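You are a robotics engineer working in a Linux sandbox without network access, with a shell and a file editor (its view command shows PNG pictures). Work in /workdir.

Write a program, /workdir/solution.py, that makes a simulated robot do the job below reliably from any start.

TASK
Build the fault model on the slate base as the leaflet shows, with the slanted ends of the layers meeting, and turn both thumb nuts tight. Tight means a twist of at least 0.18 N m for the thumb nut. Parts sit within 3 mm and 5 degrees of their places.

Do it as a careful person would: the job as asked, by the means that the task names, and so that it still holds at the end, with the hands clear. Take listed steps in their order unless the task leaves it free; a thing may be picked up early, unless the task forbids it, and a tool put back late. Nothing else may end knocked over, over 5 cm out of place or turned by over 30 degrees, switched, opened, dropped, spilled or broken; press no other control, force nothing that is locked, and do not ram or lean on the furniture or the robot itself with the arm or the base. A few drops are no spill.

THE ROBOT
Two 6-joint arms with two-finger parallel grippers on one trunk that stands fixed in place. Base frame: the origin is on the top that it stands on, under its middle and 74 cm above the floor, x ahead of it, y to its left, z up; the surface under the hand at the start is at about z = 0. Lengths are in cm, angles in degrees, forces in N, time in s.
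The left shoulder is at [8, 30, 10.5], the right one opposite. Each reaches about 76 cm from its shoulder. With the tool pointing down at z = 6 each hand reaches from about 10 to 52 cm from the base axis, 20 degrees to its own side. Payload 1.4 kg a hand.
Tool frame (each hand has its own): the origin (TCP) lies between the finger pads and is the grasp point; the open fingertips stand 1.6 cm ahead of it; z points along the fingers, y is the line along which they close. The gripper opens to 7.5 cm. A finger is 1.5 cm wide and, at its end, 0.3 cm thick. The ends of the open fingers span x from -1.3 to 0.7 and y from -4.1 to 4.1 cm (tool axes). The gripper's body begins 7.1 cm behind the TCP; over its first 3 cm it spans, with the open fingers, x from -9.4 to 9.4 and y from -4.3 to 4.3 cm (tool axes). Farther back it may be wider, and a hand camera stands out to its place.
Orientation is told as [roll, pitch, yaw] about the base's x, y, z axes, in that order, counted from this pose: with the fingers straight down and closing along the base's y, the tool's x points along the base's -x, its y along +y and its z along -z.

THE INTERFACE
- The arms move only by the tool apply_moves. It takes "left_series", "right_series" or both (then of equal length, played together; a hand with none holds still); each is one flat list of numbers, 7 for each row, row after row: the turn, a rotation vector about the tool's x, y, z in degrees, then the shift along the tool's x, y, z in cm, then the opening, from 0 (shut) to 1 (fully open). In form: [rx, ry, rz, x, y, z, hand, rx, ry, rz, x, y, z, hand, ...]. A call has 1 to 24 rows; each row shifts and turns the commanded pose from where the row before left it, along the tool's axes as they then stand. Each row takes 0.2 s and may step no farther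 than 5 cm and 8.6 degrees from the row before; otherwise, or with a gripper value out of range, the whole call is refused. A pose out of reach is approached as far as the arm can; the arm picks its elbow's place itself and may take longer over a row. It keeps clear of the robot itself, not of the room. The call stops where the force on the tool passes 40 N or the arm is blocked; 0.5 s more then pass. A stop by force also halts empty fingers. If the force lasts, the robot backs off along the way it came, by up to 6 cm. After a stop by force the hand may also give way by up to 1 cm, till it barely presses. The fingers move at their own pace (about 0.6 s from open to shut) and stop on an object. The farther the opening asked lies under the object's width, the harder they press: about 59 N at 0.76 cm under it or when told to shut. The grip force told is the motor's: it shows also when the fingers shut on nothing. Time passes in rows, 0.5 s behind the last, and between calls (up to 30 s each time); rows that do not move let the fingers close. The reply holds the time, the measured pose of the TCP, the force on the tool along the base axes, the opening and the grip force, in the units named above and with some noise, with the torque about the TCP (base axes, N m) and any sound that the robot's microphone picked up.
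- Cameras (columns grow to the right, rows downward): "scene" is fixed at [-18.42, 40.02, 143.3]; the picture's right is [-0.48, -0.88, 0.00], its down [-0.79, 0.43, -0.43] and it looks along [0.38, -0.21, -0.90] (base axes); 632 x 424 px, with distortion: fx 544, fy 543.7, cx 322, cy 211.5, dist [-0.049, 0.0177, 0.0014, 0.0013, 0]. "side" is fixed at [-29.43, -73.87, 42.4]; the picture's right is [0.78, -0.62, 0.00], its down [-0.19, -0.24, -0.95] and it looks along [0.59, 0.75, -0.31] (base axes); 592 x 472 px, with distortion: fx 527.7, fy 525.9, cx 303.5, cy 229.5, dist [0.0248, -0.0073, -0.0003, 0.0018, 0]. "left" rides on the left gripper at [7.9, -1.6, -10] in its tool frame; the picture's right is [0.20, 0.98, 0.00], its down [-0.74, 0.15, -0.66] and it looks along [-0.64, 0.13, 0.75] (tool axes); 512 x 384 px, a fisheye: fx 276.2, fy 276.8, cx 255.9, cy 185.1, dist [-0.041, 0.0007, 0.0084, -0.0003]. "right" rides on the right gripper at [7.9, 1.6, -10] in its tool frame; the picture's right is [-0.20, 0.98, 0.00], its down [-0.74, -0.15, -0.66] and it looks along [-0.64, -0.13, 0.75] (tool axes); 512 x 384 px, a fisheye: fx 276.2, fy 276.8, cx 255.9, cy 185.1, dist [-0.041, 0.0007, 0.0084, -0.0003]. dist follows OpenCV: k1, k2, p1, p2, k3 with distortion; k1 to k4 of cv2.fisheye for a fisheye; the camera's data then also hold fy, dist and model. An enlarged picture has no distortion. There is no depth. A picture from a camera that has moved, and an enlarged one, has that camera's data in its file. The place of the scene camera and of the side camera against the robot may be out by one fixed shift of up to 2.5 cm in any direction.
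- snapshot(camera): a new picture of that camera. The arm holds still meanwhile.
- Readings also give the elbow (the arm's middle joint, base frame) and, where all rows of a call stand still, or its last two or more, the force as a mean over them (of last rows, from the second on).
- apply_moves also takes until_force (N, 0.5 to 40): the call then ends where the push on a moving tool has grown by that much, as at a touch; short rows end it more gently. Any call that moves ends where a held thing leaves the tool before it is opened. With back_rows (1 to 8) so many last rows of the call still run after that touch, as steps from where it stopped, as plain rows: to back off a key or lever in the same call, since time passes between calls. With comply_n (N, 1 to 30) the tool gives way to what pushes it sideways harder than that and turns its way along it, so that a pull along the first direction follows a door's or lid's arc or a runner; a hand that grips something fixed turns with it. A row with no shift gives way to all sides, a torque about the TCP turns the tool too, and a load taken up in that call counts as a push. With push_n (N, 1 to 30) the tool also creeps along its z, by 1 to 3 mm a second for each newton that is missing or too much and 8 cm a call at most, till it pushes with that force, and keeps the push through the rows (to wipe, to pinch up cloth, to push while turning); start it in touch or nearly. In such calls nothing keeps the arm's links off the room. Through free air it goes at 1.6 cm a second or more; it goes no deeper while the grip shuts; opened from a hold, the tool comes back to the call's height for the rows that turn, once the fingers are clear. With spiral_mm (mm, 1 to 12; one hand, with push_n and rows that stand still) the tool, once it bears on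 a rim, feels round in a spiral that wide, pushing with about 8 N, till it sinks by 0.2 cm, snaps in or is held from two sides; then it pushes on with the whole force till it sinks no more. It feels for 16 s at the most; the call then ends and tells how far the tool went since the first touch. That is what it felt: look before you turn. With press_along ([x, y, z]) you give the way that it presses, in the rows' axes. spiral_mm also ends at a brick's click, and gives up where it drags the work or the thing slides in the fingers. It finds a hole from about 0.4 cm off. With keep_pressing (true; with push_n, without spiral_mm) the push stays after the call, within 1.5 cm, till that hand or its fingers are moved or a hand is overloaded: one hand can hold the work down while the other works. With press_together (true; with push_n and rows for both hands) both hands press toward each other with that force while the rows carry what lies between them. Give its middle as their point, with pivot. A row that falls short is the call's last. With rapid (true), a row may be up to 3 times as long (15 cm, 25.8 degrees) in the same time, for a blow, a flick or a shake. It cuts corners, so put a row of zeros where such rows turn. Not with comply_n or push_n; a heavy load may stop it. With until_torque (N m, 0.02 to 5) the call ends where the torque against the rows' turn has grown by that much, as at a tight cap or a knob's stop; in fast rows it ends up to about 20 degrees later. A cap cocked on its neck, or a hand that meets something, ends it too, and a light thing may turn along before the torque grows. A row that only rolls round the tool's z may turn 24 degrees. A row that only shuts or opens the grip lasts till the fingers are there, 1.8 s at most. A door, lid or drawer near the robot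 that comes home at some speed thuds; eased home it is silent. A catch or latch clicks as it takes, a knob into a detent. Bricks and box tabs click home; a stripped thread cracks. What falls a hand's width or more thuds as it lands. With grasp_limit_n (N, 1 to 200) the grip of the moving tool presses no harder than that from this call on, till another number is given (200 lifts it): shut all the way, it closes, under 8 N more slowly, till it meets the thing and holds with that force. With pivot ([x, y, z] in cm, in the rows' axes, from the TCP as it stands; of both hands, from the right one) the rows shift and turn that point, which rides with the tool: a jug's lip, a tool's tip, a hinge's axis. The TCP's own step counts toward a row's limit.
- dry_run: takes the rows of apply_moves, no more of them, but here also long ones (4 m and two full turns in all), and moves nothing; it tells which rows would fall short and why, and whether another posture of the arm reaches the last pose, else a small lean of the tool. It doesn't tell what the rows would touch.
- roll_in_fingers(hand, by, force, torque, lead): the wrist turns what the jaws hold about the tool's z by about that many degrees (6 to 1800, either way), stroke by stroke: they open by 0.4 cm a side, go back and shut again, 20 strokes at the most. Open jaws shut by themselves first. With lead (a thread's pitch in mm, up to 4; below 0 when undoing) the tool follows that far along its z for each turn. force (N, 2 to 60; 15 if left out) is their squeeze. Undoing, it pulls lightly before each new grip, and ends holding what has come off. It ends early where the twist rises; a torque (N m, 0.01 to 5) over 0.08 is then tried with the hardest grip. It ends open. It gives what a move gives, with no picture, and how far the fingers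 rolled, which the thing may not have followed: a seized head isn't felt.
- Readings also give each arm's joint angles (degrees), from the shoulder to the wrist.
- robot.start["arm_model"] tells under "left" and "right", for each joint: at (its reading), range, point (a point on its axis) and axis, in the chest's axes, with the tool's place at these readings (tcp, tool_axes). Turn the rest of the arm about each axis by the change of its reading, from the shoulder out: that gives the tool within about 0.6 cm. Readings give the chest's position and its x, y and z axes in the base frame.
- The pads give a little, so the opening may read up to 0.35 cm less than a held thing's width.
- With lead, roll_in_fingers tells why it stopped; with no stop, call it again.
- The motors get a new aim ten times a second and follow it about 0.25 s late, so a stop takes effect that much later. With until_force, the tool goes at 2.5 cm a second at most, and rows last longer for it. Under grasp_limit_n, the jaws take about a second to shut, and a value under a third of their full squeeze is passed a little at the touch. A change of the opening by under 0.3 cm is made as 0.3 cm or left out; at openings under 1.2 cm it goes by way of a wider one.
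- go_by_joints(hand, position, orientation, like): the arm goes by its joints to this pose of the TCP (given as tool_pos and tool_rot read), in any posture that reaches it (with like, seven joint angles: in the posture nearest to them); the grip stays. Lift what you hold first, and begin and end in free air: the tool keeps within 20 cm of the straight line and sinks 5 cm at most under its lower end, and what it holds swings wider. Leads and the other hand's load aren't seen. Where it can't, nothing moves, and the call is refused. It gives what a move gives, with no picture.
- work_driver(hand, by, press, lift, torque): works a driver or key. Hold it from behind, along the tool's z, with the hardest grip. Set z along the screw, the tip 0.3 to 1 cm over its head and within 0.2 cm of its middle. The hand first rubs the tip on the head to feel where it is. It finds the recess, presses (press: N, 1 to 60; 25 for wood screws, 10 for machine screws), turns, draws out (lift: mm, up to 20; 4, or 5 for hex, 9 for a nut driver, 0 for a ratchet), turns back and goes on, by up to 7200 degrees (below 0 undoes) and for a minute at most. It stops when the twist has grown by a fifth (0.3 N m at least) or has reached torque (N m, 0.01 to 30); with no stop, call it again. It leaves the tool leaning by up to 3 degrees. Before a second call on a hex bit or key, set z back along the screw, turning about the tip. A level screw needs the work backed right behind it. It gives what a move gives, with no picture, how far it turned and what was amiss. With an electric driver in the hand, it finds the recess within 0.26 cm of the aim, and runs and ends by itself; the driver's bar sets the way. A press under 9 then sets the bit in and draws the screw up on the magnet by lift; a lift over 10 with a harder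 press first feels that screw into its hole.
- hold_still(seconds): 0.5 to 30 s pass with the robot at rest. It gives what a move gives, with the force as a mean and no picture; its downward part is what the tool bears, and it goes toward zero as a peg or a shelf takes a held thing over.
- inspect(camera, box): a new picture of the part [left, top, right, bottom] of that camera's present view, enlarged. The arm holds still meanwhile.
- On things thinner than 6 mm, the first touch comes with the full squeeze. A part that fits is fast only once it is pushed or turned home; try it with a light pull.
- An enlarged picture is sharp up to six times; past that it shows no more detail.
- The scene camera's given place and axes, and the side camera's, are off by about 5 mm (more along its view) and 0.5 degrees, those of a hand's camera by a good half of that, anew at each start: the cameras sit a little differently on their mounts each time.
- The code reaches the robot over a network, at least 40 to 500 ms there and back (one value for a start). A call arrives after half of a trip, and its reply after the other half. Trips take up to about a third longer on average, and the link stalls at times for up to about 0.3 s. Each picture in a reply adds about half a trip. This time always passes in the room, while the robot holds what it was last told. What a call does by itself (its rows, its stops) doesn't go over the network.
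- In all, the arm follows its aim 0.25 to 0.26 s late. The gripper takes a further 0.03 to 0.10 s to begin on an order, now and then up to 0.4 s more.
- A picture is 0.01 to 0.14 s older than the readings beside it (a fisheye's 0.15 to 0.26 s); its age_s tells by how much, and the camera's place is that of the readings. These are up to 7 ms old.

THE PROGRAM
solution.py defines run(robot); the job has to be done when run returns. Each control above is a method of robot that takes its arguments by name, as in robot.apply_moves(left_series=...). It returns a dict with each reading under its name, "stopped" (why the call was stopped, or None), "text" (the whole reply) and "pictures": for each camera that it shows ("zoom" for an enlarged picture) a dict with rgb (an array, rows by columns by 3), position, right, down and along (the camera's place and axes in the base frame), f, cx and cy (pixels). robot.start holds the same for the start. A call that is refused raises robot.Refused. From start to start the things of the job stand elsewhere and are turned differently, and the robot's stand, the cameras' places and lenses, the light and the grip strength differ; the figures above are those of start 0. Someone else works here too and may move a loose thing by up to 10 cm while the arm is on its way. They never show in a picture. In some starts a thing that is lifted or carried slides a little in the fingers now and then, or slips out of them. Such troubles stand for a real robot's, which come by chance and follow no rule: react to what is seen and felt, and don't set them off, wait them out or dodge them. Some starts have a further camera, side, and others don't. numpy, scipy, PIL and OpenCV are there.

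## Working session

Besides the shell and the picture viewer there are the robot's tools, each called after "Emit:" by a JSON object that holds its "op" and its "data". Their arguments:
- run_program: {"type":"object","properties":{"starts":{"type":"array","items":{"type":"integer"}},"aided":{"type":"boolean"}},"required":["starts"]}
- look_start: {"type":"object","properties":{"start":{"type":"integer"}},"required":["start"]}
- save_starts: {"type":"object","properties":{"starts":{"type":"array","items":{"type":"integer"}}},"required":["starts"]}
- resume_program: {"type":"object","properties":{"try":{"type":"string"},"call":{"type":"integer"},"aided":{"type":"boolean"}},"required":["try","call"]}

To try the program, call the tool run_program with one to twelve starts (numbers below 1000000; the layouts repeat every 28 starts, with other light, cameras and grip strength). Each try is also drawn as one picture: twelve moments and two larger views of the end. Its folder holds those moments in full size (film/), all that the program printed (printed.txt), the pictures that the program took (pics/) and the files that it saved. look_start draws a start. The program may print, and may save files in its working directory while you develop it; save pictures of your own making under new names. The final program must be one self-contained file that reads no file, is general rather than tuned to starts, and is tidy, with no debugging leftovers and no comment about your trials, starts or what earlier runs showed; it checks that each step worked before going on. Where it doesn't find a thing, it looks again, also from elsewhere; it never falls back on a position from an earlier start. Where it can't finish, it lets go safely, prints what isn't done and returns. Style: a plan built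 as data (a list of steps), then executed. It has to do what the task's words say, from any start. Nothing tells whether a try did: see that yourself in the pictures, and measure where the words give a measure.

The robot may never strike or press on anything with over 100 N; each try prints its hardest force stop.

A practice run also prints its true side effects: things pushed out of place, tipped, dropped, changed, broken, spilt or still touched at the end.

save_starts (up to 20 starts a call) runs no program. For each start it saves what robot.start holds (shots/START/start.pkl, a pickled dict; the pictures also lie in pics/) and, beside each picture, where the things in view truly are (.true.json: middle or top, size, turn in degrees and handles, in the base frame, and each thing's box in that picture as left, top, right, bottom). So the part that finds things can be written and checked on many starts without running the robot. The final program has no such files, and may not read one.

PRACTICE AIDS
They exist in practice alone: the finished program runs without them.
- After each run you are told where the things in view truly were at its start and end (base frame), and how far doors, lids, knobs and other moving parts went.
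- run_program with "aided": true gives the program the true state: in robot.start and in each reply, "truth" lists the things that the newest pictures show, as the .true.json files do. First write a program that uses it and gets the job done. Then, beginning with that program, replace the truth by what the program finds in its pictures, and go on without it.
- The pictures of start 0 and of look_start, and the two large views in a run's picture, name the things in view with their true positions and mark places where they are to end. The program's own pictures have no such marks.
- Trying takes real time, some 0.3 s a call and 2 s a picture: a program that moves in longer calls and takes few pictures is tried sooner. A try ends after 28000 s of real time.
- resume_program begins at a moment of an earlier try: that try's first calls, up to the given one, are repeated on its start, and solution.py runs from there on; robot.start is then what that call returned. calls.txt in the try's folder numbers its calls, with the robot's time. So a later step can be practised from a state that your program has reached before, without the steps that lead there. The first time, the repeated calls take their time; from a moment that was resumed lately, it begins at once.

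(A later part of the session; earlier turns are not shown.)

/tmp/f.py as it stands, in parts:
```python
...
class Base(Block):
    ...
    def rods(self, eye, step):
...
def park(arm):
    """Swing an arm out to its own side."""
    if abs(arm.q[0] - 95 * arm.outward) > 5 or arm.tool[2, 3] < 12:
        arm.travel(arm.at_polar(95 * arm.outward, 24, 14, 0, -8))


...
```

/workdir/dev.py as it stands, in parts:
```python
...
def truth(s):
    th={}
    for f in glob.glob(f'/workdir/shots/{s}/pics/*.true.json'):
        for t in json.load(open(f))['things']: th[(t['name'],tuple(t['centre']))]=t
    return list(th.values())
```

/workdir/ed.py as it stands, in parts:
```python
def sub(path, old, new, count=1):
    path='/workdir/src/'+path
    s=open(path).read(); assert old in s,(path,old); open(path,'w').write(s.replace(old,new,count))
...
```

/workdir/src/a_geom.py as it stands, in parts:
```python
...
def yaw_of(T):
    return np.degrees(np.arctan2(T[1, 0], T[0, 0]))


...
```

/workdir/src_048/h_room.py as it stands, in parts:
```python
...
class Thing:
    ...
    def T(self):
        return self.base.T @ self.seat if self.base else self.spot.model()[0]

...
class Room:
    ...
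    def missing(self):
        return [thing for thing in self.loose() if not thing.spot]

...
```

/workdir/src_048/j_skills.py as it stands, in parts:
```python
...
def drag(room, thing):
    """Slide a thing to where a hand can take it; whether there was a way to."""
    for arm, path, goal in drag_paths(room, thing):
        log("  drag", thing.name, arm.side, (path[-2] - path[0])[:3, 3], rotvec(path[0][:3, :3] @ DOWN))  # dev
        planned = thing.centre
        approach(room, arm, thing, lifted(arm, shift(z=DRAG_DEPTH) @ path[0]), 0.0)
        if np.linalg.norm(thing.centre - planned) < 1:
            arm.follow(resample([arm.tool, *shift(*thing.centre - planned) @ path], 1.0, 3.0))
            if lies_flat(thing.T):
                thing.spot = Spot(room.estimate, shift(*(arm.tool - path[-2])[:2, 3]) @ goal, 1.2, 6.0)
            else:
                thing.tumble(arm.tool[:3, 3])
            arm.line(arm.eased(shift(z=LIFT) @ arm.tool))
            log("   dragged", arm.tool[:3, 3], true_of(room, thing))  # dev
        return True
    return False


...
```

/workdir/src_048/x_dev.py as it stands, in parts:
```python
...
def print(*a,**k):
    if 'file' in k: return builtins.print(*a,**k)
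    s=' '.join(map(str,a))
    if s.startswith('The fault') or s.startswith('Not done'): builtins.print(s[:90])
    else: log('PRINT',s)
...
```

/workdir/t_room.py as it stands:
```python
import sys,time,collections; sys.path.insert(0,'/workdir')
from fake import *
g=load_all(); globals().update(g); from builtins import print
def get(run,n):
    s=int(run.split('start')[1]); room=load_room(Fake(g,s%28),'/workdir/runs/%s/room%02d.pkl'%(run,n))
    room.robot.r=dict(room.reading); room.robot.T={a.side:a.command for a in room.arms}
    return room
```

```bash
cd /workdir && md5sum solution.py && ls runs/048_start251 runs/048_start251/film && ls runs/048_start251/pics | wc -l && sed -n 1,400p runs/048_start251/calls.txt | awk '{printf "%s|", $0} NR%4==0{print ""}' | cut -c1-200 | sed -n 30,100p
```

```text
8ab93a6a0a8f6b91e96918488d9a022b  solution.py
runs/048_start251:
calls.txt
film
film.png
pics
printed.txt
solution.py

runs/048_start251/film:
00_0s.png
01_1811s.png
02_2080s.png
03_2210s.png
04_2320s.png
05_2356s.png
06_2433s.png
07_2469s.png
08_2516s.png
09_2547s.png
10_2593s.png
11_2607s.png
934
117 229.3 s apply_moves|118 235.4 s apply_moves|119 238.4 s apply_moves|120 239.8 s hold_still|
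121 240.2 s snapshot|122 242.1 s apply_moves|123 243.8 s apply_moves|124 245.0 s apply_moves|
125 246.1 s apply_moves|126 247.9 s apply_moves|127 249.6 s apply_moves|128 251.2 s hold_still|
129 251.6 s snapshot|130 258.6 s apply_moves|131 262.7 s apply_moves|132 264.1 s hold_still|
133 264.5 s snapshot|134 266.0 s apply_moves|135 267.1 s apply_moves|136 268.3 s apply_moves|
137 269.5 s apply_moves|138 270.6 s apply_moves|139 271.7 s apply_moves|140 272.9 s apply_moves|
141 274.0 s apply_moves|142 275.1 s apply_moves|143 277.1 s apply_moves|144 279.1 s apply_moves|
145 282.0 s apply_moves|146 284.9 s apply_moves|147 288.0 s apply_moves|148 290.9 s apply_moves|
149 292.3 s apply_moves|150 294.0 s apply_moves|151 295.4 s hold_still|152 295.9 s snapshot|
153 297.5 s apply_moves|154 298.6 s apply_moves|155 299.7 s apply_moves|156 301.8 s apply_moves|
157 303.7 s apply_moves|158 306.7 s apply_moves|159 309.6 s apply_moves|160 312.5 s apply_moves|
161 315.4 s apply_moves|162 316.7 s apply_moves|163 318.5 s apply_moves|164 319.9 s hold_still|
165 320.3 s snapshot|166 321.8 s apply_moves|167 322.8 s apply_moves|168 324.0 s apply_moves|
169 325.9 s apply_moves|170 327.8 s apply_moves|171 330.9 s apply_moves|172 333.8 s apply_moves|
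173 335.3 s apply_moves|174 337.3 s apply_moves|175 339.1 s apply_moves|176 340.8 s apply_moves|
177 342.1 s apply_moves|178 343.9 s apply_moves|179 345.2 s hold_still|180 345.6 s snapshot|
181 346.5 s snapshot|182 353.9 s apply_moves|183 356.4 s apply_moves|184 361.9 s apply_moves|
185 363.4 s hold_still|186 363.8 s snapshot|187 365.7 s apply_moves|188 367.0 s apply_moves|
189 368.2 s apply_moves|190 370.3 s apply_moves|191 372.0 s apply_moves|192 373.5 s hold_still|
193 373.9 s snapshot|194 378.2 s apply_moves|195 379.6 s hold_still|196 379.9 s snapshot|
197 380.5 s snapshot|198 382.2 s apply_moves|199 383.4 s apply_moves|200 384.6 s apply_moves|
201 385.8 s apply_moves|202 387.1 s apply_moves|203 388.9 s apply_moves|204 393.3 s apply_moves|
205 399.7 s apply_moves|206 404.8 s apply_moves|207 406.2 s hold_still|208 406.6 s snapshot|
209 408.4 s apply_moves|210 410.1 s apply_moves|211 411.2 s apply_moves|212 413.0 s apply_moves|
213 414.7 s apply_moves|214 416.2 s hold_still|215 416.7 s snapshot|216 423.6 s apply_moves|
217 427.3 s apply_moves|218 428.7 s hold_still|219 429.1 s snapshot|220 430.6 s apply_moves|
221 431.7 s apply_moves|222 432.9 s apply_moves|223 434.1 s apply_moves|224 435.2 s apply_moves|
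225 436.3 s apply_moves|226 437.5 s apply_moves|227 438.6 s apply_moves|228 440.5 s apply_moves|
229 442.5 s apply_moves|230 444.4 s apply_moves|231 446.1 s apply_moves|232 447.8 s apply_moves|
233 449.1 s apply_moves|234 450.9 s apply_moves|235 452.3 s hold_still|236 452.7 s snapshot|
237 453.5 s snapshot|238 458.8 s apply_moves|239 460.1 s hold_still|240 460.6 s snapshot|
241 463.5 s apply_moves|242 464.9 s hold_still|243 465.3 s snapshot|244 471.6 s apply_moves|
245 473.7 s apply_moves|246 475.9 s apply_moves|247 480.3 s apply_moves|248 481.9 s hold_still|
249 482.2 s snapshot|250 483.7 s inspect|251 485.8 s inspect|252 487.7 s inspect|
253 488.7 s inspect|254 490.6 s inspect|255 491.3 s inspect|256 492.1 s inspect|
257 492.9 s inspect|258 493.7 s inspect|259 495.9 s hold_still|260 500.8 s apply_moves|
261 501.2 s snapshot|262 502.3 s inspect|263 504.0 s snapshot|264 509.2 s apply_moves|
265 510.6 s hold_still|266 511.1 s snapshot|267 516.1 s apply_moves|268 517.8 s apply_moves|
269 520.8 s apply_moves|270 522.2 s hold_still|271 522.7 s snapshot|272 524.6 s apply_moves|
273 526.4 s apply_moves|274 527.5 s apply_moves|275 528.6 s apply_moves|276 529.8 s apply_moves|
277 530.9 s apply_moves|278 532.9 s apply_moves|279 534.6 s apply_moves|280 536.1 s hold_still|
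281 536.6 s snapshot|282 542.6 s apply_moves|283 544.0 s hold_still|284 544.5 s snapshot|
285 545.1 s snapshot|286 546.2 s inspect|287 550.0 s apply_moves|288 551.9 s hold_still|
289 553.0 s go_by_joints|290 558.8 s apply_moves|291 560.5 s apply_moves|292 560.9 s snapshot|
293 562.6 s hold_still|294 563.0 s snapshot|295 566.5 s apply_moves|296 567.9 s hold_still|
297 568.3 s snapshot|298 569.0 s snapshot|299 570.8 s apply_moves|300 571.9 s apply_moves|
301 573.2 s apply_moves|302 574.9 s apply_moves|303 577.8 s apply_moves|304 578.3 s snapshot|
305 581.5 s apply_moves|306 583.0 s hold_still|307 583.4 s snapshot|308 585.2 s apply_moves|
309 586.9 s apply_moves|310 588.0 s apply_moves|311 589.1 s apply_moves|312 591.1 s apply_moves|
313 592.9 s apply_moves|314 594.2 s hold_still|315 594.7 s snapshot|316 599.9 s apply_moves|
317 601.2 s hold_still|318 601.6 s snapshot|319 602.2 s snapshot|320 604.5 s apply_moves|
321 605.5 s apply_moves|322 606.8 s apply_moves|323 608.5 s apply_moves|324 614.5 s apply_moves|
325 617.1 s apply_moves|326 618.6 s hold_still|327 619.0 s snapshot|328 620.9 s apply_moves|
329 622.3 s apply_moves|330 623.4 s apply_moves|331 624.6 s apply_moves|332 626.5 s apply_moves|
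333 628.2 s apply_moves|334 629.6 s hold_still|335 630.0 s snapshot|336 636.8 s apply_moves|
337 641.3 s apply_moves|338 642.8 s hold_still|339 643.2 s snapshot|340 645.4 s hold_still|
341 646.9 s apply_moves|342 654.6 s apply_moves|343 657.4 s apply_moves|344 657.8 s snapshot|
345 658.7 s inspect|346 660.0 s inspect|347 662.4 s hold_still|348 662.8 s snapshot|
349 666.4 s apply_moves|350 667.8 s hold_still|351 668.2 s snapshot|352 668.8 s snapshot|
353 671.0 s apply_moves|354 672.1 s apply_moves|355 673.5 s apply_moves|356 675.2 s apply_moves|
357 677.9 s apply_moves|358 678.3 s snapshot|359 681.5 s apply_moves|360 682.8 s hold_still|
361 683.2 s snapshot|362 685.2 s apply_moves|363 686.6 s apply_moves|364 687.7 s apply_moves|
365 689.7 s apply_moves|366 691.4 s apply_moves|367 692.9 s hold_still|368 693.3 s snapshot|
369 700.0 s apply_moves|370 702.7 s apply_moves|371 704.1 s hold_still|372 704.5 s snapshot|
373 706.0 s apply_moves|374 707.1 s apply_moves|375 708.3 s apply_moves|376 709.4 s apply_moves|
377 710.6 s apply_moves|378 711.8 s apply_moves|379 713.7 s apply_moves|380 716.6 s apply_moves|
381 719.6 s apply_moves|382 722.6 s apply_moves|383 725.6 s apply_moves|384 726.9 s apply_moves|
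385 728.3 s apply_moves|386 729.8 s hold_still|387 730.2 s snapshot|388 731.7 s apply_moves|
389 732.8 s apply_moves|390 733.9 s apply_moves|391 735.0 s apply_moves|392 736.2 s apply_moves|
393 738.2 s apply_moves|394 740.1 s apply_moves|395 741.9 s apply_moves|396 743.6 s apply_moves|
397 745.1 s apply_moves|398 746.5 s apply_moves|399 748.2 s apply_moves|400 749.6 s hold_still|
```

View /workdir/runs/048_start251/film.png

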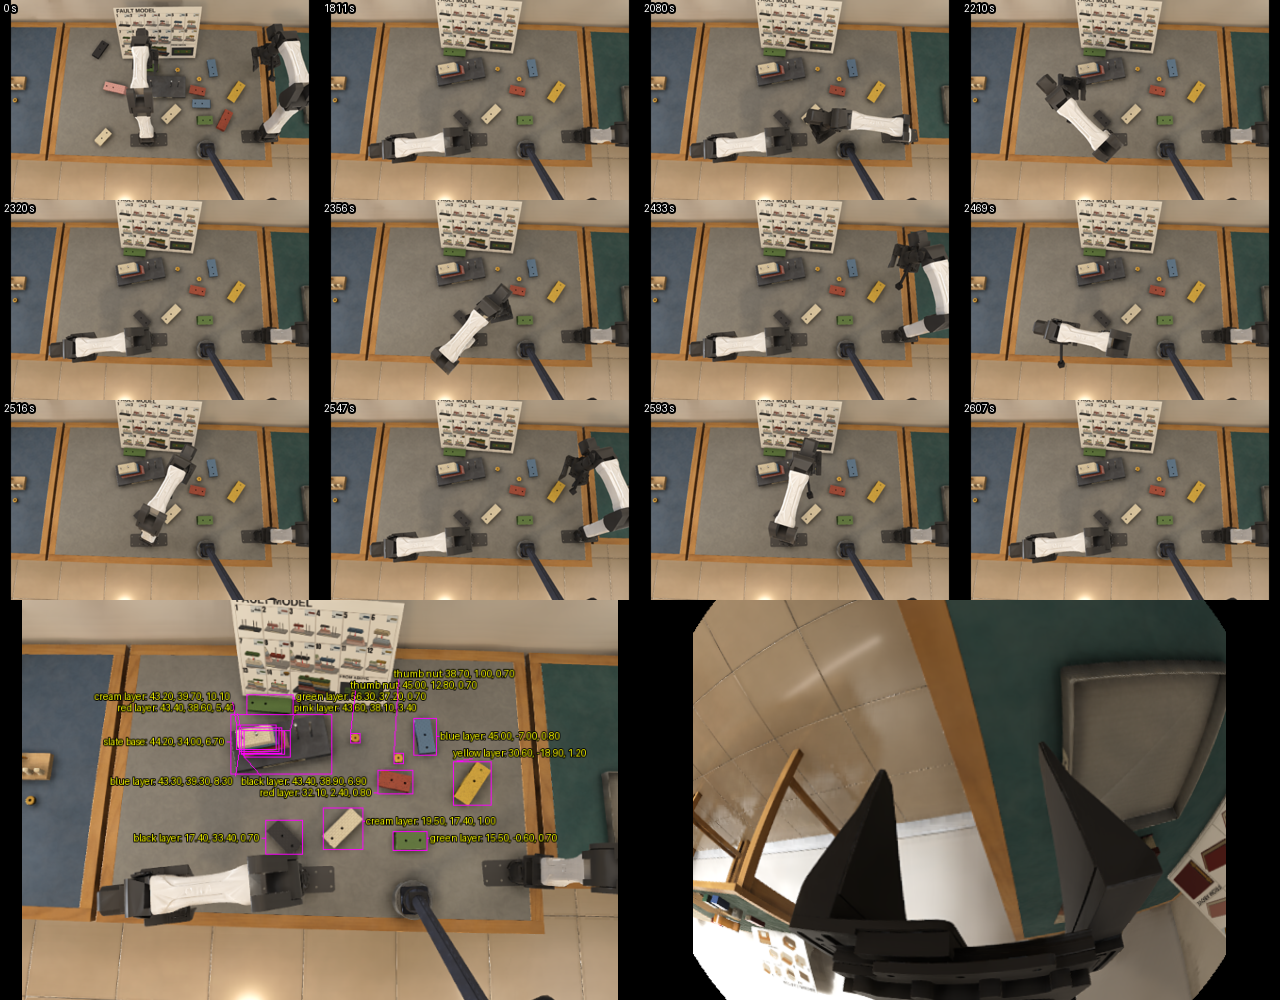

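```bash
cd /workdir && ls runs/048_start251/pics | grep png | sed -n 1,140p | tr '\n' ' '; cat mont.py
```

```text
000_left.png 000_right.png 000_scene.png 000_side.png 009_scene.png 010_zoom.png 011_zoom.png 012_zoom.png 013_zoom.png 015_zoom.png 016_zoom.png 017_zoom.png 019_zoom.png 020_zoom.png 021_zoom.png 023_zoom.png 024_zoom.png 025_zoom.png 027_zoom.png 028_zoom.png 032_left.png 036_left.png 040_left.png 043_left.png 047_left.png 051_left.png 054_left.png 061_right.png 065_right.png 068_right.png 072_right.png 076_right.png 079_right.png 083_right.png 087_right.png 091_right.png 095_scene.png 1000_scene.png 1003_left.png 1004_scene.png 1007_left.png 1008_scene.png 100_right.png 1013_right.png 1014_scene.png 1017_right.png 1018_scene.png 101_scene.png 1021_scene.png 1022_scene.png 1023_scene.png 1026_left.png 1027_scene.png 102_zoom.png 1030_left.png 1031_scene.png 1036_right.png 1037_scene.png 103_zoom.png 1042_left.png 1043_scene.png 1047_left.png 1048_scene.png 1053_right.png 1054_scene.png 1057_right.png 1058_scene.png 1063_left.png 1064_scene.png 1070_right.png 1071_scene.png 1074_right.png 1075_scene.png 1079_left.png 1080_scene.png 1085_right.png 1086_scene.png 1092_left.png 1093_scene.png 1098_right.png 1099_scene.png 1102_scene.png 1103_scene.png 1104_scene.png 1107_left.png 1108_scene.png 1111_left.png 1112_scene.png 1117_right.png 1118_scene.png 111_left.png 1123_left.png 1124_scene.png 1128_left.png 1129_scene.png 112_zoom.png 1132_left.png 1133_scene.png 1136_left.png 1137_scene.png 113_zoom.png 1140_left.png 1141_scene.png 1145_left.png 1146_scene.png 114_zoom.png 1150_right.png 1151_scene.png 1155_right.png 1156_scene.png 1159_right.png 1160_scene.png 1164_left.png 1165_scene.png 116_zoom.png 1170_right.png 1171_scene.png 1175_scene.png 1176_scene.png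 1177_scene.png 117_zoom.png 1180_left.png 1181_scene.png 1184_left.png 1185_scene.png 1188_left.png 1189_scene.png 118_scene.png 1192_left.png 1193_scene.png 1196_left.png 1197_scene.png 119_zoom.png 1200_left.png 1201_scene.png 1207_right.png 1208_scene.png 120_scene.png 1211_right.png 1212_scene.png import sys
from PIL import Image
def mont(files,out,cols=2,scale=1.0):
    ims=[Image.open(f).convert('RGB') for f in files]
    ims=[i.resize((int(i.width*scale),int(i.height*scale)),Image.LANCZOS) for i in ims]
    w=max(i.width for i in ims);h=max(i.height for i in ims)
    rows=(len(ims)+cols-1)//cols
    M=Image.new('RGB',(w*cols,h*rows))
    for k,i in enumerate(ims): M.paste(i,((k%cols)*w,(k//cols)*h))
    M.save(out)
if __name__=='__main__':
    mont(sys.argv[4:],sys.argv[1],int(sys.argv[2]),float(sys.argv[3]))
```

```bash
cd /workdir/runs/048_start251/pics && ls | grep png | sort -n | awk -F_ '$1>100 && $1<480' | tr '\n' ' '; F=$(ls | grep "scene.png" | sort -n | awk -F_ '$1>280 && $1<450' | head -16); echo; echo $F; python3 /workdir/mont.py /tmp/m.png 4 0.62 $F
```

```text
101_scene.png 102_zoom.png 103_zoom.png 111_left.png 112_zoom.png 113_zoom.png 114_zoom.png 116_zoom.png 117_zoom.png 118_scene.png 119_zoom.png 120_scene.png 124_left.png 133_left.png 137_left.png 138_scene.png 148_left.png 157_left.png 162_left.png 183_left.png 197_left.png 214_left.png 215_scene.png 220_right.png 228_right.png 231_right.png 232_scene.png 244_left.png 251_left.png 256_left.png 274_left.png 275_scene.png 278_left.png 281_left.png 288_left.png 289_zoom.png 290_zoom.png 291_zoom.png 292_zoom.png 293_zoom.png 294_zoom.png 295_zoom.png 296_zoom.png 297_zoom.png 300_scene.png 301_zoom.png 302_scene.png 305_left.png 310_left.png 321_left.png 324_left.png 325_scene.png 326_zoom.png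 332_scene.png 334_left.png 337_left.png 338_scene.png 344_scene.png 347_left.png 355_left.png 358_left.png 359_scene.png 367_left.png 375_left.png 380_left.png 385_scene.png 386_zoom.png 387_zoom.png 389_left.png 392_left.png 393_scene.png 399_scene.png 402_left.png 409_left.png 413_left.png 429_left.png 443_left.png 444_scene.png 448_left.png 455_left.png 458_left.png 472_left.png 473_scene.png 477_left.png 
300_scene.png 302_scene.png 325_scene.png 332_scene.png 338_scene.png 344_scene.png 359_scene.png 385_scene.png 393_scene.png 399_scene.png 444_scene.png
```

View /tmp/m.png

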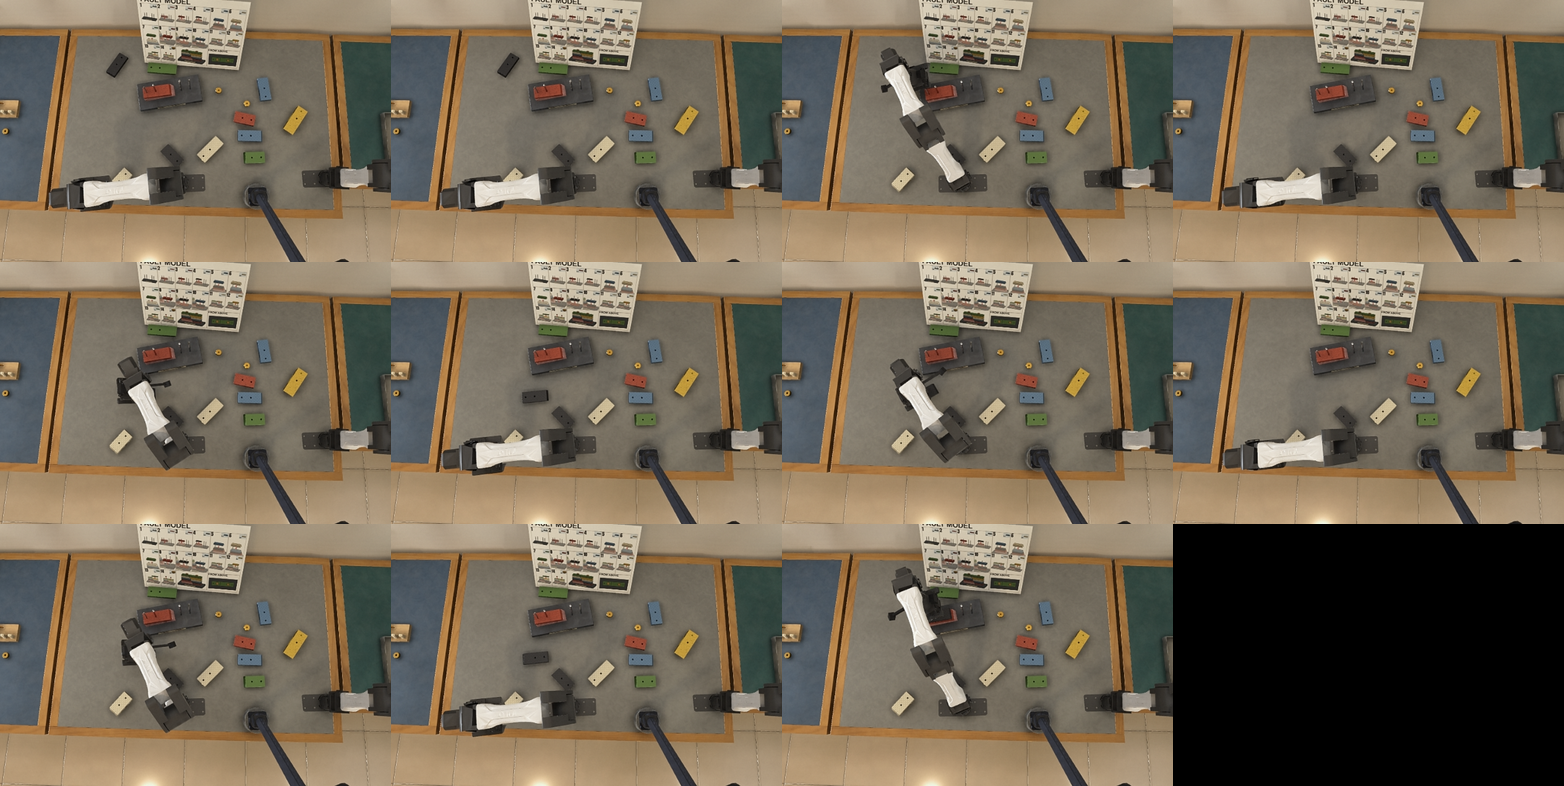

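```bash
cd /workdir/runs/048_start251/pics && python3 /workdir/mont.py /tmp/m.png 3 0.85 232_scene.png 256_left.png 274_left.png 275_scene.png 278_left.png 281_left.png 288_left.png 300_scene.png 305_left.png; for n in 256 274 278 281 288 305; do python3 -c "
import json;d=json.load(open('${n}_left.json'));print($n,{k:d[k] for k in d if k in('position','along','time_s')})"; done; sed -n 228,262p ../calls.txt | tr '\n' '|'
```

```text
256 {'position': [32.98, 39.83, 23.23], 'along': [0.1401, -0.8774, -0.4587]}
274 {'position': [33.42, 43.18, 17.31], 'along': [0.116, -0.882, -0.4567]}
278 {'position': [44.28, 45.84, 14.65], 'along': [0.9656, 0.0047, -0.26]}
281 {'position': [44.47, 46.3, 14.39], 'along': [0.9663, -0.0046, -0.2576]}
288 {'position': [42.72, 53.47, 8.35], 'along': [0.9182, -0.3804, -0.1102]}
305 {'position': [45.03, 59.68, 9.49], 'along': [0.9816, -0.1379, -0.132]}
228 440.5 s apply_moves|229 442.5 s apply_moves|230 444.4 s apply_moves|231 446.1 s apply_moves|232 447.8 s apply_moves|233 449.1 s apply_moves|234 450.9 s apply_moves|235 452.3 s hold_still|236 452.7 s snapshot|237 453.5 s snapshot|238 458.8 s apply_moves|239 460.1 s hold_still|240 460.6 s snapshot|241 463.5 s apply_moves|242 464.9 s hold_still|243 465.3 s snapshot|244 471.6 s apply_moves|245 473.7 s apply_moves|246 475.9 s apply_moves|247 480.3 s apply_moves|248 481.9 s hold_still|249 482.2 s snapshot|250 483.7 s inspect|251 485.8 s inspect|252 487.7 s inspect|253 488.7 s inspect|254 490.6 s inspect|255 491.3 s inspect|256 492.1 s inspect|257 492.9 s inspect|258 493.7 s inspect|259 495.9 s hold_still|260 500.8 s apply_moves|261 501.2 s snapshot|262 502.3 s inspect|
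```

View /tmp/m.png

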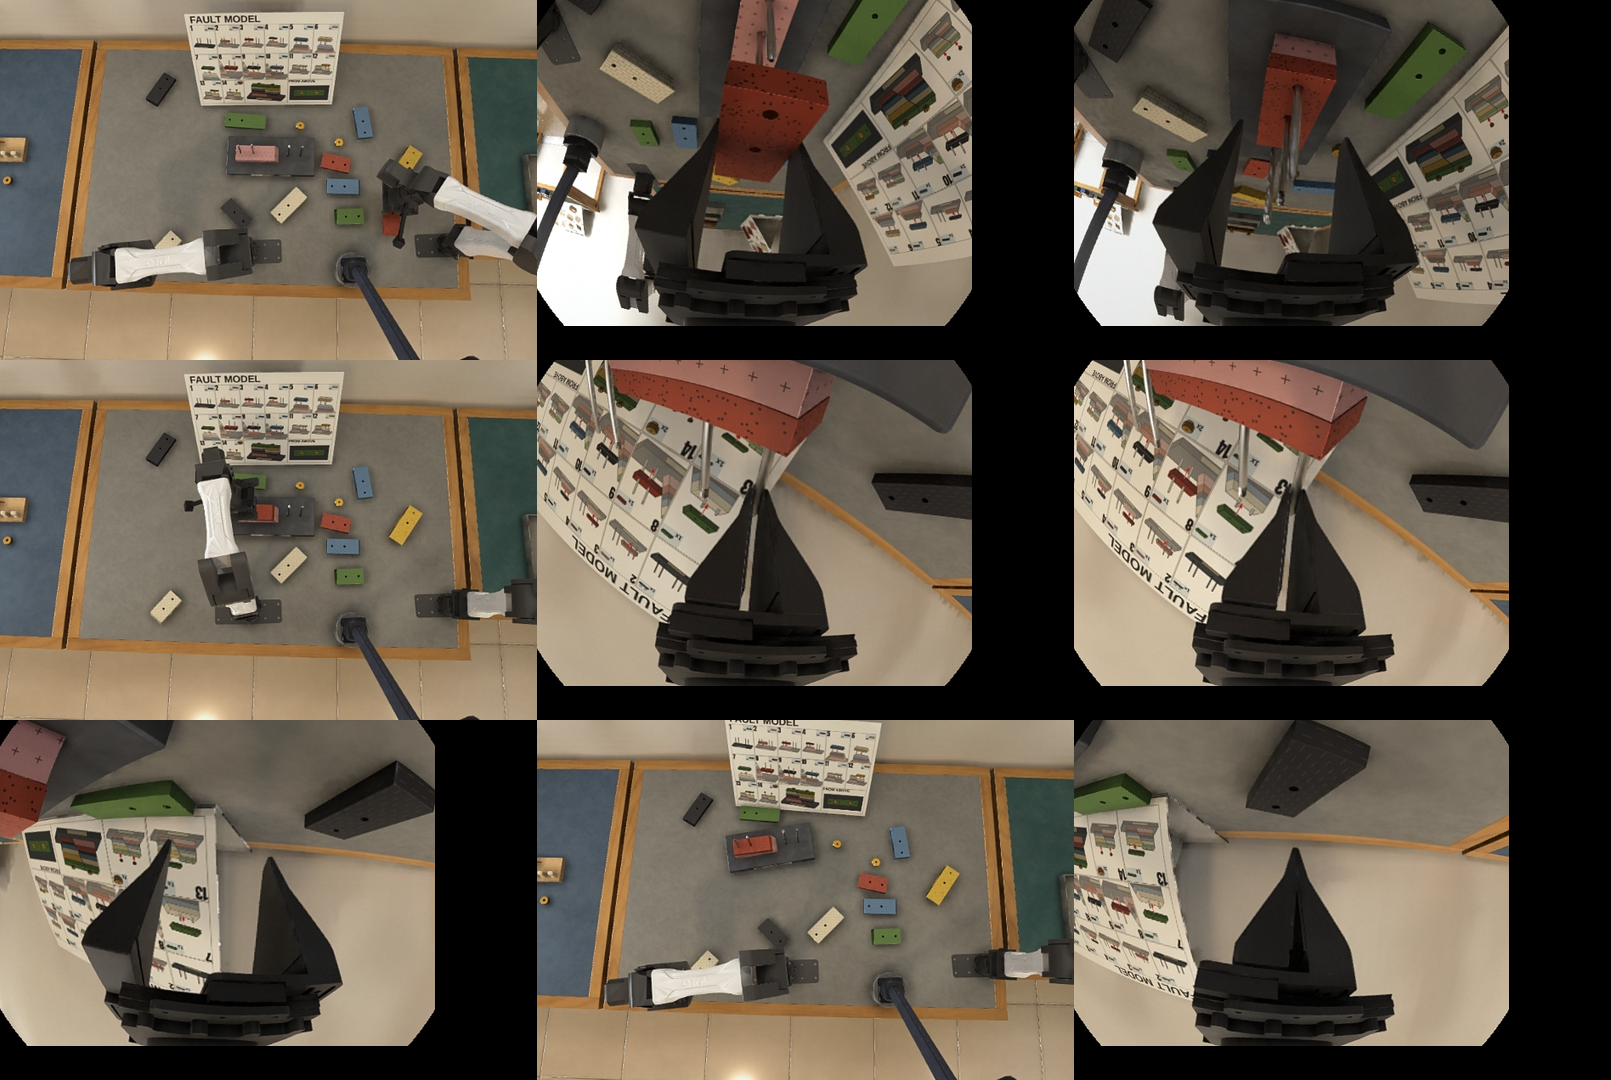

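```bash
cd /workdir && python3 - <<'EOF'
from ed import *
sub('j_skills.py','''    """Slide a thing to where a hand can take it; whether there was a way to."""''','''    """Slide a thing to where a hand can take it; whether there was a way to. The jaws shut away from the rods."""''')
sub('j_skills.py','''        planned = thing.centre
''','''        planned = thing.centre
        park(arm)
''')
EOF
python3 final.py /tmp/f.py; grep -n "aperture = \|aperture, .* = \|set_jaws" src/[g-m]_*.py | cut -c1-150; grep -h -B8 "TROUBLE.*in the way" runs/04[56]_*/log.txt | grep -v "fit \|PRINT" | cut -c1-200 | head -70
```

```text
undefined set() 
unused {None, '_'} 
long [] 2734
src/g_arm.py:36:        self.aperture = FULL_OPENING
src/g_arm.py:332:        self.aperture = aperture
src/g_arm.py:335:    def set_jaws(self, aperture, **options):
src/i_afind.py:281:        arm.aperture = arm.aperture if arm.load else FULL_OPENING
src/i_afind.py:332:        arm.aperture = FULL_OPENING
src/j_skills.py:60:    arm.aperture = aperture
src/j_skills.py:87:    arm.set_jaws(0.0)
src/j_skills.py:98:    aperture, T = can_take(room, arm, thing, thing.T, grasp, -0.7), thing.T
src/j_skills.py:101:    arm.aperture = min(arm.aperture, aperture)
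src/j_skills.py:130:    arm.set_jaws(aperture)
src/j_skills.py:142:        aperture = can_take(room, arm, thing, T, grasp, spare)
src/j_skills.py:287:    shape, middle, aperture = thing.shape, thing.shape.middle[0], thing.shape.apertures[0]
src/k_layers.py:96:    arm.set_jaws(LET_GO)
src/k_layers.py:107:        arm.aperture = FULL_OPENING
src/l_nuts.py:81:    arm.set_jaws(NUT_OPEN)
src/l_nuts.py:114:    arm.set_jaws(NUT_OPEN)
src/l_nuts.py:127:        arm.aperture = NUT_OPEN
src/m_plan.py:26:        arm.set_jaws(min(FULL_OPENING, arm.opening + 1.5))
      round 0.90 0.64
      twin 0.97 0.75
TROUBLE 232.2 something is in the way of the left hand
--
  bring left green layer right final 4.0 8.0 [ 38.49 -36.41   0.65] 63 -> [ 21.73 -15.65] 138
      round 0.94 0.54
      twin 1.00 0.70
TROUBLE 727.5 something is in the way of the right hand
--
   !! 1426.2 left None ['stops so far: 1, the hardest at 40 N']
   !! 1427.2 left None ['stops so far: 1, the hardest at 40 N']
   !! 1428.1 left None ['stops so far: 1, the hardest at 40 N']
   !! 1429.0 left None ['stops so far: 1, the hardest at 40 N']
   !! 1430.0 left None ['stops so far: 1, the hardest at 40 N']
   !! 1430.9 left None ['stops so far: 1, the hardest at 40 N']
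   !! 1431.8 left None ['stops so far: 1, the hardest at 40 N']
TROUBLE 1431.8 something is in the way of the left hand
--
   in hand [-0.21  0.04  0.21 -0.15 -0.04  0.08] opening 4.57
   release raised by 0.0
TROUBLE 174.4 something is in the way of the right hand
--
      round 0.95 0.72
   miss right [-0.34 -0.06 -1.36] [ 42.73 -27.36   2.71] [   6.63   25.63    1.26  -21.38  -20.19 -110.84] [   6.55   26.37    3.39  -23.44  -19.95 -110.9 ] [2.4, 0.9, 6.6]
   miss right [-0.32 -0.07 -1.33] [ 42.73 -27.36   2.71] [   6.56   25.11    2.06  -22.2   -20.17 -110.79] [   6.52   26.23    5.26  -25.18  -19.96 -110.87] [2.3, 1.2, 10.7]
   miss right [-0.28 -0.   -1.43] [ 42.73 -27.36   2.71] [   6.43   24.02    3.4   -23.48  -20.12 -110.71] [   6.48   25.68    6.07  -25.46  -19.96 -110.83] [3.7, 1.0, 10.0]
   miss right [-0.26 -0.   -1.42] [ 42.73 -27.36   2.71] [   6.5    23.79    3.74  -23.81  -20.1  -110.7 ] [   6.51   25.33    6.59  -25.61  -19.96 -110.86] [1.3, -0.5, 10.2]
   miss right [-0.26 -0.   -1.42] [ 42.73 -27.36   2.71] [   6.5    23.79    3.74  -23.81  -20.1  -110.7 ] [   6.5    25.33    6.59  -25.62  -19.96 -110.85] [1.9, 0.7, 9.4]
TROUBLE 1394.9 something is in the way of the right hand
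```

```bash
cd /workdir && for s in 253 258 259; do echo == $s; awk '{t=$2; if($4=="hold_still"){h=$1; ht=t; getline; if($4!="snapshot") print "recover at call",h,ht}}' runs/048_start$s/calls.txt; done; cat > pic_of.py <<'EOF'
"""pic_of.py RUN A B: the pictures taken by calls A..B."""
import sys,os
run,a,b=sys.argv[1],int(sys.argv[2]),int(sys.argv[3])
calls=[l.split() for l in open('/workdir/runs/%s/calls.txt'%run)]
calls=[c for c in calls if c[3] in('snapshot','inspect')]
pics=sorted((f for f in os.listdir('/workdir/runs/%s/pics'%run) if f.endswith('png') and not f.startswith('000')),key=lambda f:int(f.split('_')[0]))
assert len(pics)==len(calls),(len(pics),len(calls))
print(*['/workdir/runs/%s/pics/%s'%(run,p) for c,p in zip(calls,pics) if a<=int(c[0])<=b])
EOF
```

```text
== 253
recover at call 237 363.4
recover at call 409 640.9
== 258
recover at call 532 858.3
recover at call 594 973.8
recover at call 619 1015.7
recover at call 642 1057.2
recover at call 665 1098.9
recover at call 703 1171.1
== 259
recover at call 419 637.0
recover at call 680 975.3
recover at call 822 1196.0
```

```bash
cd /workdir && grep -l "in the way" runs/04[56]_*/log.txt; grep -h -B14 -A22 "TROUBLE 232.2 something\|TROUBLE 727.5 something" runs/045_*/log.txt | grep -v "PRINT" | cut -c1-170; sed -n 398,425p runs/048_start253/calls.txt | tr '\n' '|'; echo; sed -n 668,695p runs/048_start259/calls.txt | tr '\n' '|'; python3 mont.py /tmp/m.png 4 0.7 $(python3 pic_of.py 048_start253 398 418) $(python3 pic_of.py 048_start259 668 690); python3 pic_of.py 048_start253 398 418; python3 pic_of.py 048_start259 668 690
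```

```text
runs/045_start209/log.txt
runs/045_start214/log.txt
runs/045_start218/log.txt
runs/046_start222/log.txt
   in hand [ 0.18  0.08 -0.29 -0.1   0.05  0.09] opening 4.56
   release raised by 0.0
      fit 39 right slate base 0.74 47
      fit 39 right left blue layer 0.9 101
      fit 39 right right red layer 0.92 115
      fit 39 right right blue layer 0.91 28
      fit 39 right right yellow layer 0.93 110
      fit 40 left left red layer 0.88 135
      round 0.90 0.64
      twin 0.97 0.75
      fit 40 left left green layer 0.81 88
      fit 40 left right red layer 0.9 142
      fit 40 left right blue layer 0.8 47
TROUBLE 232.2 something is in the way of the left hand
saved room07.pkl t 233.3
== put the left red layer on its rods 1 233.3 real 379
   missing []
      fit 41 left left red layer 0.88 145
      round 0.90 0.68
      twin 0.97 0.74
      fit 41 left left green layer 0.82 88
      fit 41 left right red layer 0.88 152
      fit 41 left right blue layer 0.81 41
      fit 42 left left red layer 0.87 145
   in hand [ 0.35 -0.25 -0.03 -0.01 -0.02 -0.1 ] opening 4.56
      fit 43 left slate base 0.8 102
   base local [-0.05  0.04 -0.12 -0.05 -0.03  0.05]
      fit 43 left left red layer 0.83 140
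   feel 0.8 [ 0.12 -0.01 -0.2 ] [1.2, -0.9, -0.6]
   feel 1.8 [ 0.07 -0.02  0.66] [-0.1, 0.7, 4.2]
   feel 1.8 [0.12 0.04 0.62] [-2.2, 0.8, 0.9]
   feel 1.8 [ 0.12 -0.06 -0.21] [-0.9, 0.0, -0.6]
   feel 1.8 [ 0.15  0.08 -0.37] [1.4, -0.6, 0.6]
   lag [-0.14 -0.06  0.17] [-0.1, -0.3, -0.3] left 4.833333333333334
   lag [-0.15 -0.09 -0.14] [-0.8, 0.6, 0.0] left 2.666666666666667
   lag [-0.1  -0.06 -0.19] [-0.1, 0.0, 0.2] left 0.5
--
      fit 67 left slate base 0.81 160
   base local [-0.01  0.01 -0.    0.   -0.01  0.05]
      fit 67 left left cream layer 0.96 87
   seat [ 0.06 -0.02  0.16  0.03  0.04 -0.08] 0.96 87
saved room10.pkl t 702.4
== put the left green layer on its rods 0 702.4 real 975
  bring left green layer right final 4.0 8.0 [ 38.49 -36.41   0.65] 63 -> [ 21.73 -15.65] 138
      fit 68 right left green layer 0.91 122
      round 0.94 0.54
      twin 1.00 0.70
      fit 68 right right red layer 0.97 63
      fit 68 right right blue layer 0.89 31
      fit 68 right right yellow layer 0.97 80
TROUBLE 727.5 something is in the way of the right hand
saved room11.pkl t 728.8
== put the left green layer on its rods 1 728.8 real 1002
    gone left green layer 2.7195902e-05
    candidate green layer 1.0 [ 32.8 -36. ] 60
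      fit 69 scene left green layer 0.92 275
    identify left green layer 0.92/0.105 0.59/0.056
   missing []
  bring left green layer right final 4.0 8.0 [ 32.55 -36.37   0.65] 63 -> [ 21.73 -15.65] 138
      fit 70 right left green layer 0.88 122
      round 0.94 0.61
      twin 1.12 0.76
      fit 70 right slate base 0.89 110
      fit 70 right right red layer 0.93 106
      fit 70 right right cream layer 0.92 72
      fit 70 right right yellow layer 0.95 122
      fit 71 right left green layer 0.9 117
   in hand [ 0.27 -0.24  0.01  0.1   0.02  0.05] opening 4.5
   release raised by 0.0
      fit 72 right right cream layer 0.93 37
      fit 72 right right yellow layer 0.96 87
      fit 72 right right green layer 0.95 39
      fit 73 left left green layer 0.91 126
398 630.9 s apply_moves|399 632.0 s hold_still|400 632.2 s snapshot|401 632.4 s snapshot|402 634.1 s apply_moves|403 635.0 s apply_moves|404 635.9 s apply_moves|405 636.7 s apply_moves|406 637.6 s apply_moves|407 638.4 s apply_moves|408 639.3 s apply_moves|409 640.9 s hold_still|410 642.4 s apply_moves|411 647.9 s apply_moves|412 650.1 s apply_moves|413 650.3 s snapshot|414 651.6 s hold_still|415 651.8 s snapshot|416 657.6 s apply_moves|417 658.7 s apply_moves|418 659.9 s hold_still|419 660.0 s snapshot|420 660.2 s snapshot|421 662.0 s apply_moves|422 662.9 s apply_moves|423 664.0 s apply_moves|424 665.4 s apply_moves|425 670.1 s apply_moves|
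668 960.7 s apply_moves|669 962.3 s apply_moves|670 963.7 s apply_moves|671 964.9 s hold_still|672 965.1 s snapshot|673 968.9 s apply_moves|674 970.1 s hold_still|675 970.3 s snapshot|676 970.5 s snapshot|677 971.9 s apply_moves|678 972.8 s apply_moves|679 973.6 s apply_moves|680 975.3 s hold_still|681 976.8 s apply_moves|682 982.1 s apply_moves|683 982.2 s snapshot|684 982.7 s inspect|685 983.3 s inspect|686 983.9 s inspect|687 984.5 s inspect|688 985.0 s inspect|689 986.8 s hold_still|690 987.0 s snapshot|691 992.7 s apply_moves|692 993.9 s hold_still|693 994.0 s snapshot|694 994.3 s snapshot|695 994.7 s inspect|/workdir/runs/048_start253/pics/441_left.png /workdir/runs/048_start253/pics/442_scene.png /workdir/runs/048_start253/pics/454_scene.png /workdir/runs/048_start253/pics/456_left.png
/workdir/runs/048_start259/pics/714_left.png /workdir/runs/048_start259/pics/717_left.png /workdir/runs/048_start259/pics/718_scene.png /workdir/runs/048_start259/pics/725_scene.png /workdir/runs/048_start259/pics/726_zoom.png /workdir/runs/048_start259/pics/727_zoom.png /workdir/runs/048_start259/pics/728_zoom.png /workdir/runs/048_start259/pics/729_zoom.png /workdir/runs/048_start259/pics/730_zoom.png /workdir/runs/048_start259/pics/732_left.png
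```

View /tmp/m.png

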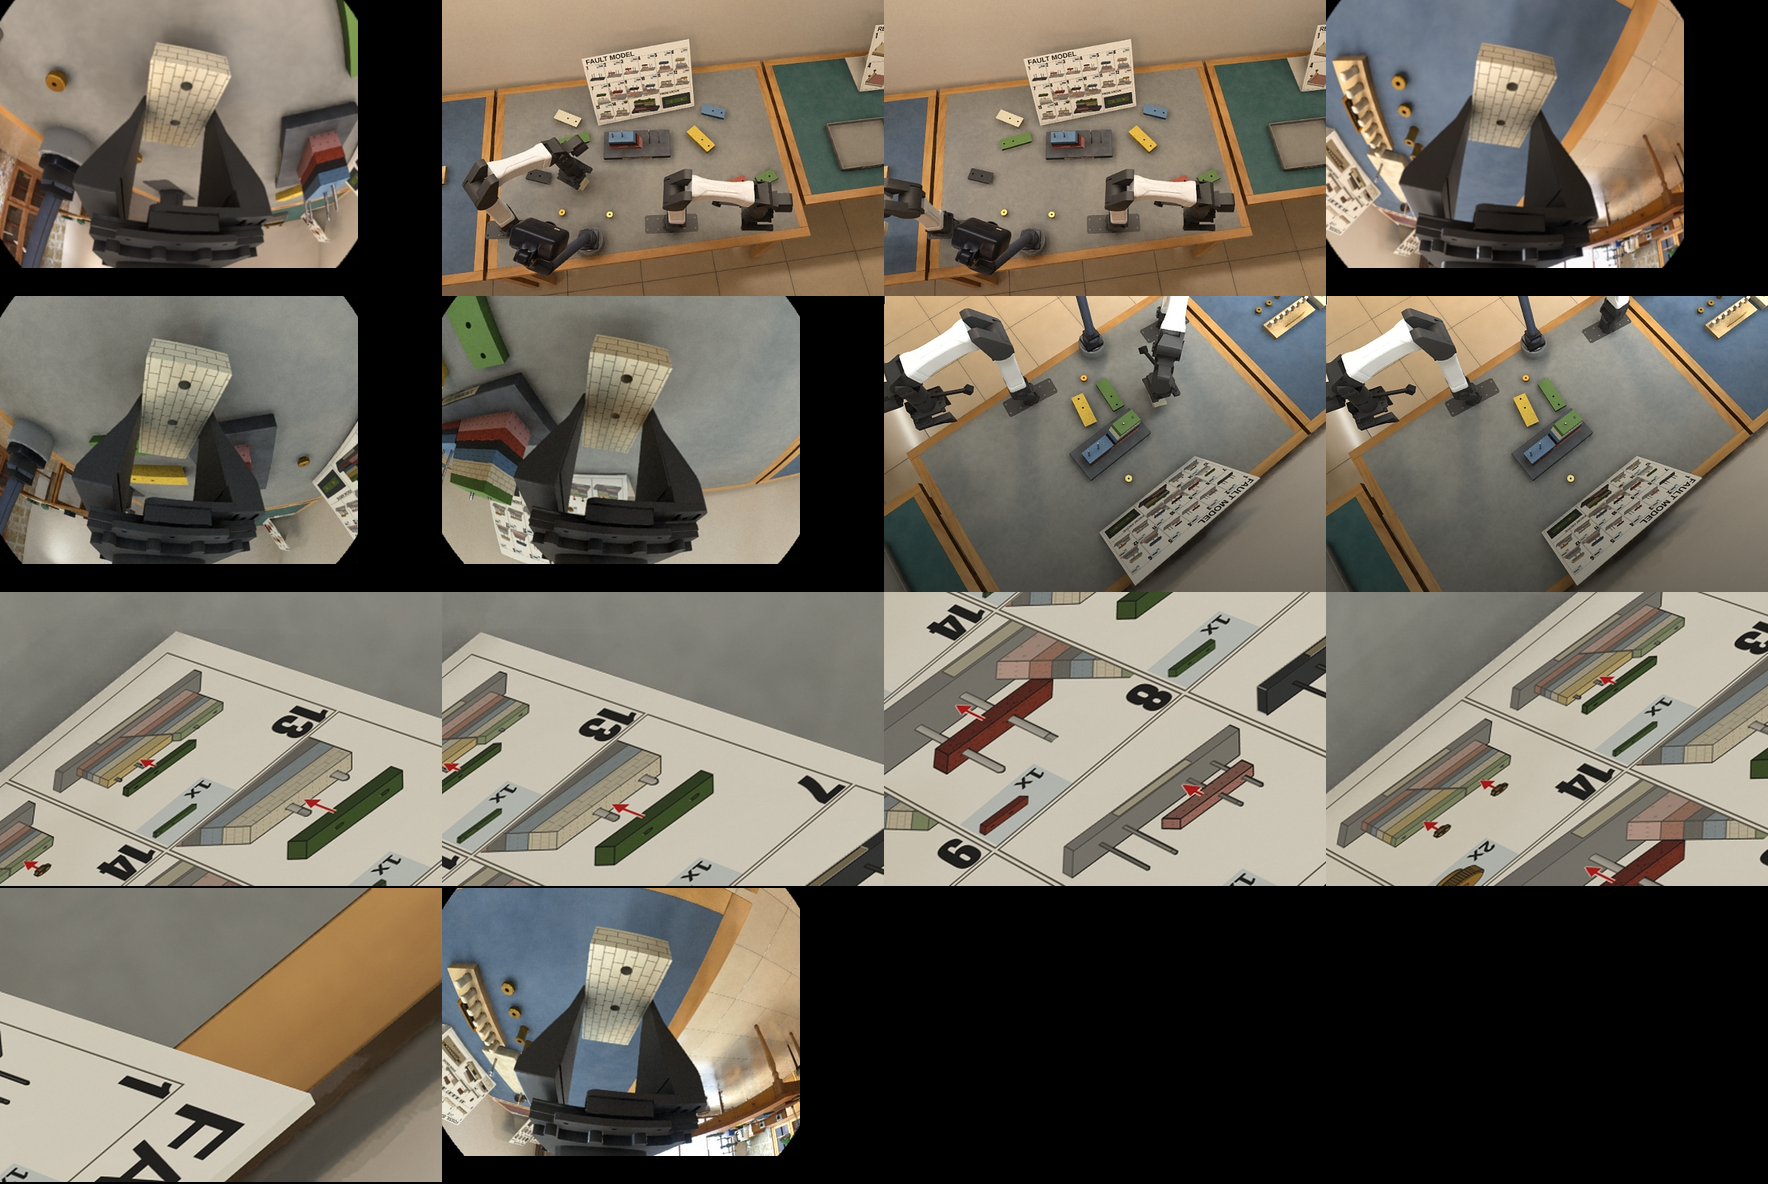

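```bash
cd /workdir && cat > /tmp/t2.py <<'EOF'
import sys,glob,os; sys.path.insert(0,'/workdir')
from t_room import *
for d in sorted(glob.glob('/workdir/runs/04[56]_*')):
    run=os.path.basename(d); room=get(run,5); s=int(run.split('start')[1])
    t=[t for t in truth(s%28) if t['name']=='leaflet']
    print(run,room.leaflet.T[:2,3],round(yaw_of(room.leaflet.T)),t and (t[0]['centre'],t[0]['yaw']),[x.name for x in room.missing()])
EOF
python3 /tmp/t2.py; python3 mont.py /tmp/m.png 5 0.55 $(python3 pic_of.py 048_start259 1 30 | cut -d' ' -f1-5) $(python3 pic_of.py 048_start258 532 703 | tr ' ' '\n' | grep scene | head -5) $(python3 pic_of.py 048_start258 570 619 | tr ' ' '\n' | grep zoom | head -10)
```

```text
045_start208 [65.12 12.72] -82 ([64.5, 12.3, 13.3], -83.0) []
045_start209 [65.26 -0.89] -85 ([64.2, -1.0, 13.3], -86.0) []
045_start210 [62.57 16.43] -80 ([61.9, 16.0, 13.3], -80.0) []
045_start211 [62.24  8.76] -89 ([62.3, 8.8, 13.3], -89.0) []
045_start212 [61.73 10.42] -94 [] []
045_start213 [62.35 13.35] -95 [] []
045_start214 [ 57.05 -13.2 ] -90 [] []
045_start215 [64.3  -0.58] -91 ([63.7, -0.4, 13.3], -90.0) []
045_start216 [65.14  8.52] -91 ([64.2, 8.6, 13.3], -91.0) []
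045_start217 [61.71 -8.47] -83 ([61.5, -8.6, 13.3], -83.0) []
045_start218 [65.53 -4.63] -90 ([64.8, -5.0, 13.3], -91.0) []
045_start219 [62.28 11.61] -85 ([61.3, 12.0, 13.3], -85.0) []
046_start220 [62.98 -0.37] -95 ([62.7, -0.2, 13.3], -94.0) []
046_start221 [60.47 -6.01] -83 ([60.1, -5.9, 13.3], -83.0) []
046_start222 [61.73 -8.83] -96 ([60.9, -9.0, 13.3], -96.0) []
046_start223 [62.06 22.98] -92 ([61.8, 23.1, 13.3], -91.0) []
046_start226 [ 62.13 -17.13] -85 ([61.3, -17.4, 13.3], -85.0) []
046_start227 [62.18  7.71] -91 ([61.9, 7.8, 13.3], -90.0) []
046_start231 [ 65.58 -14.1 ] -87 ([64.8, -14.5, 13.3], -87.0) []
046_start235 [60.01 10.62] -87 ([59.9, 10.4, 13.3], -87.0) []
```

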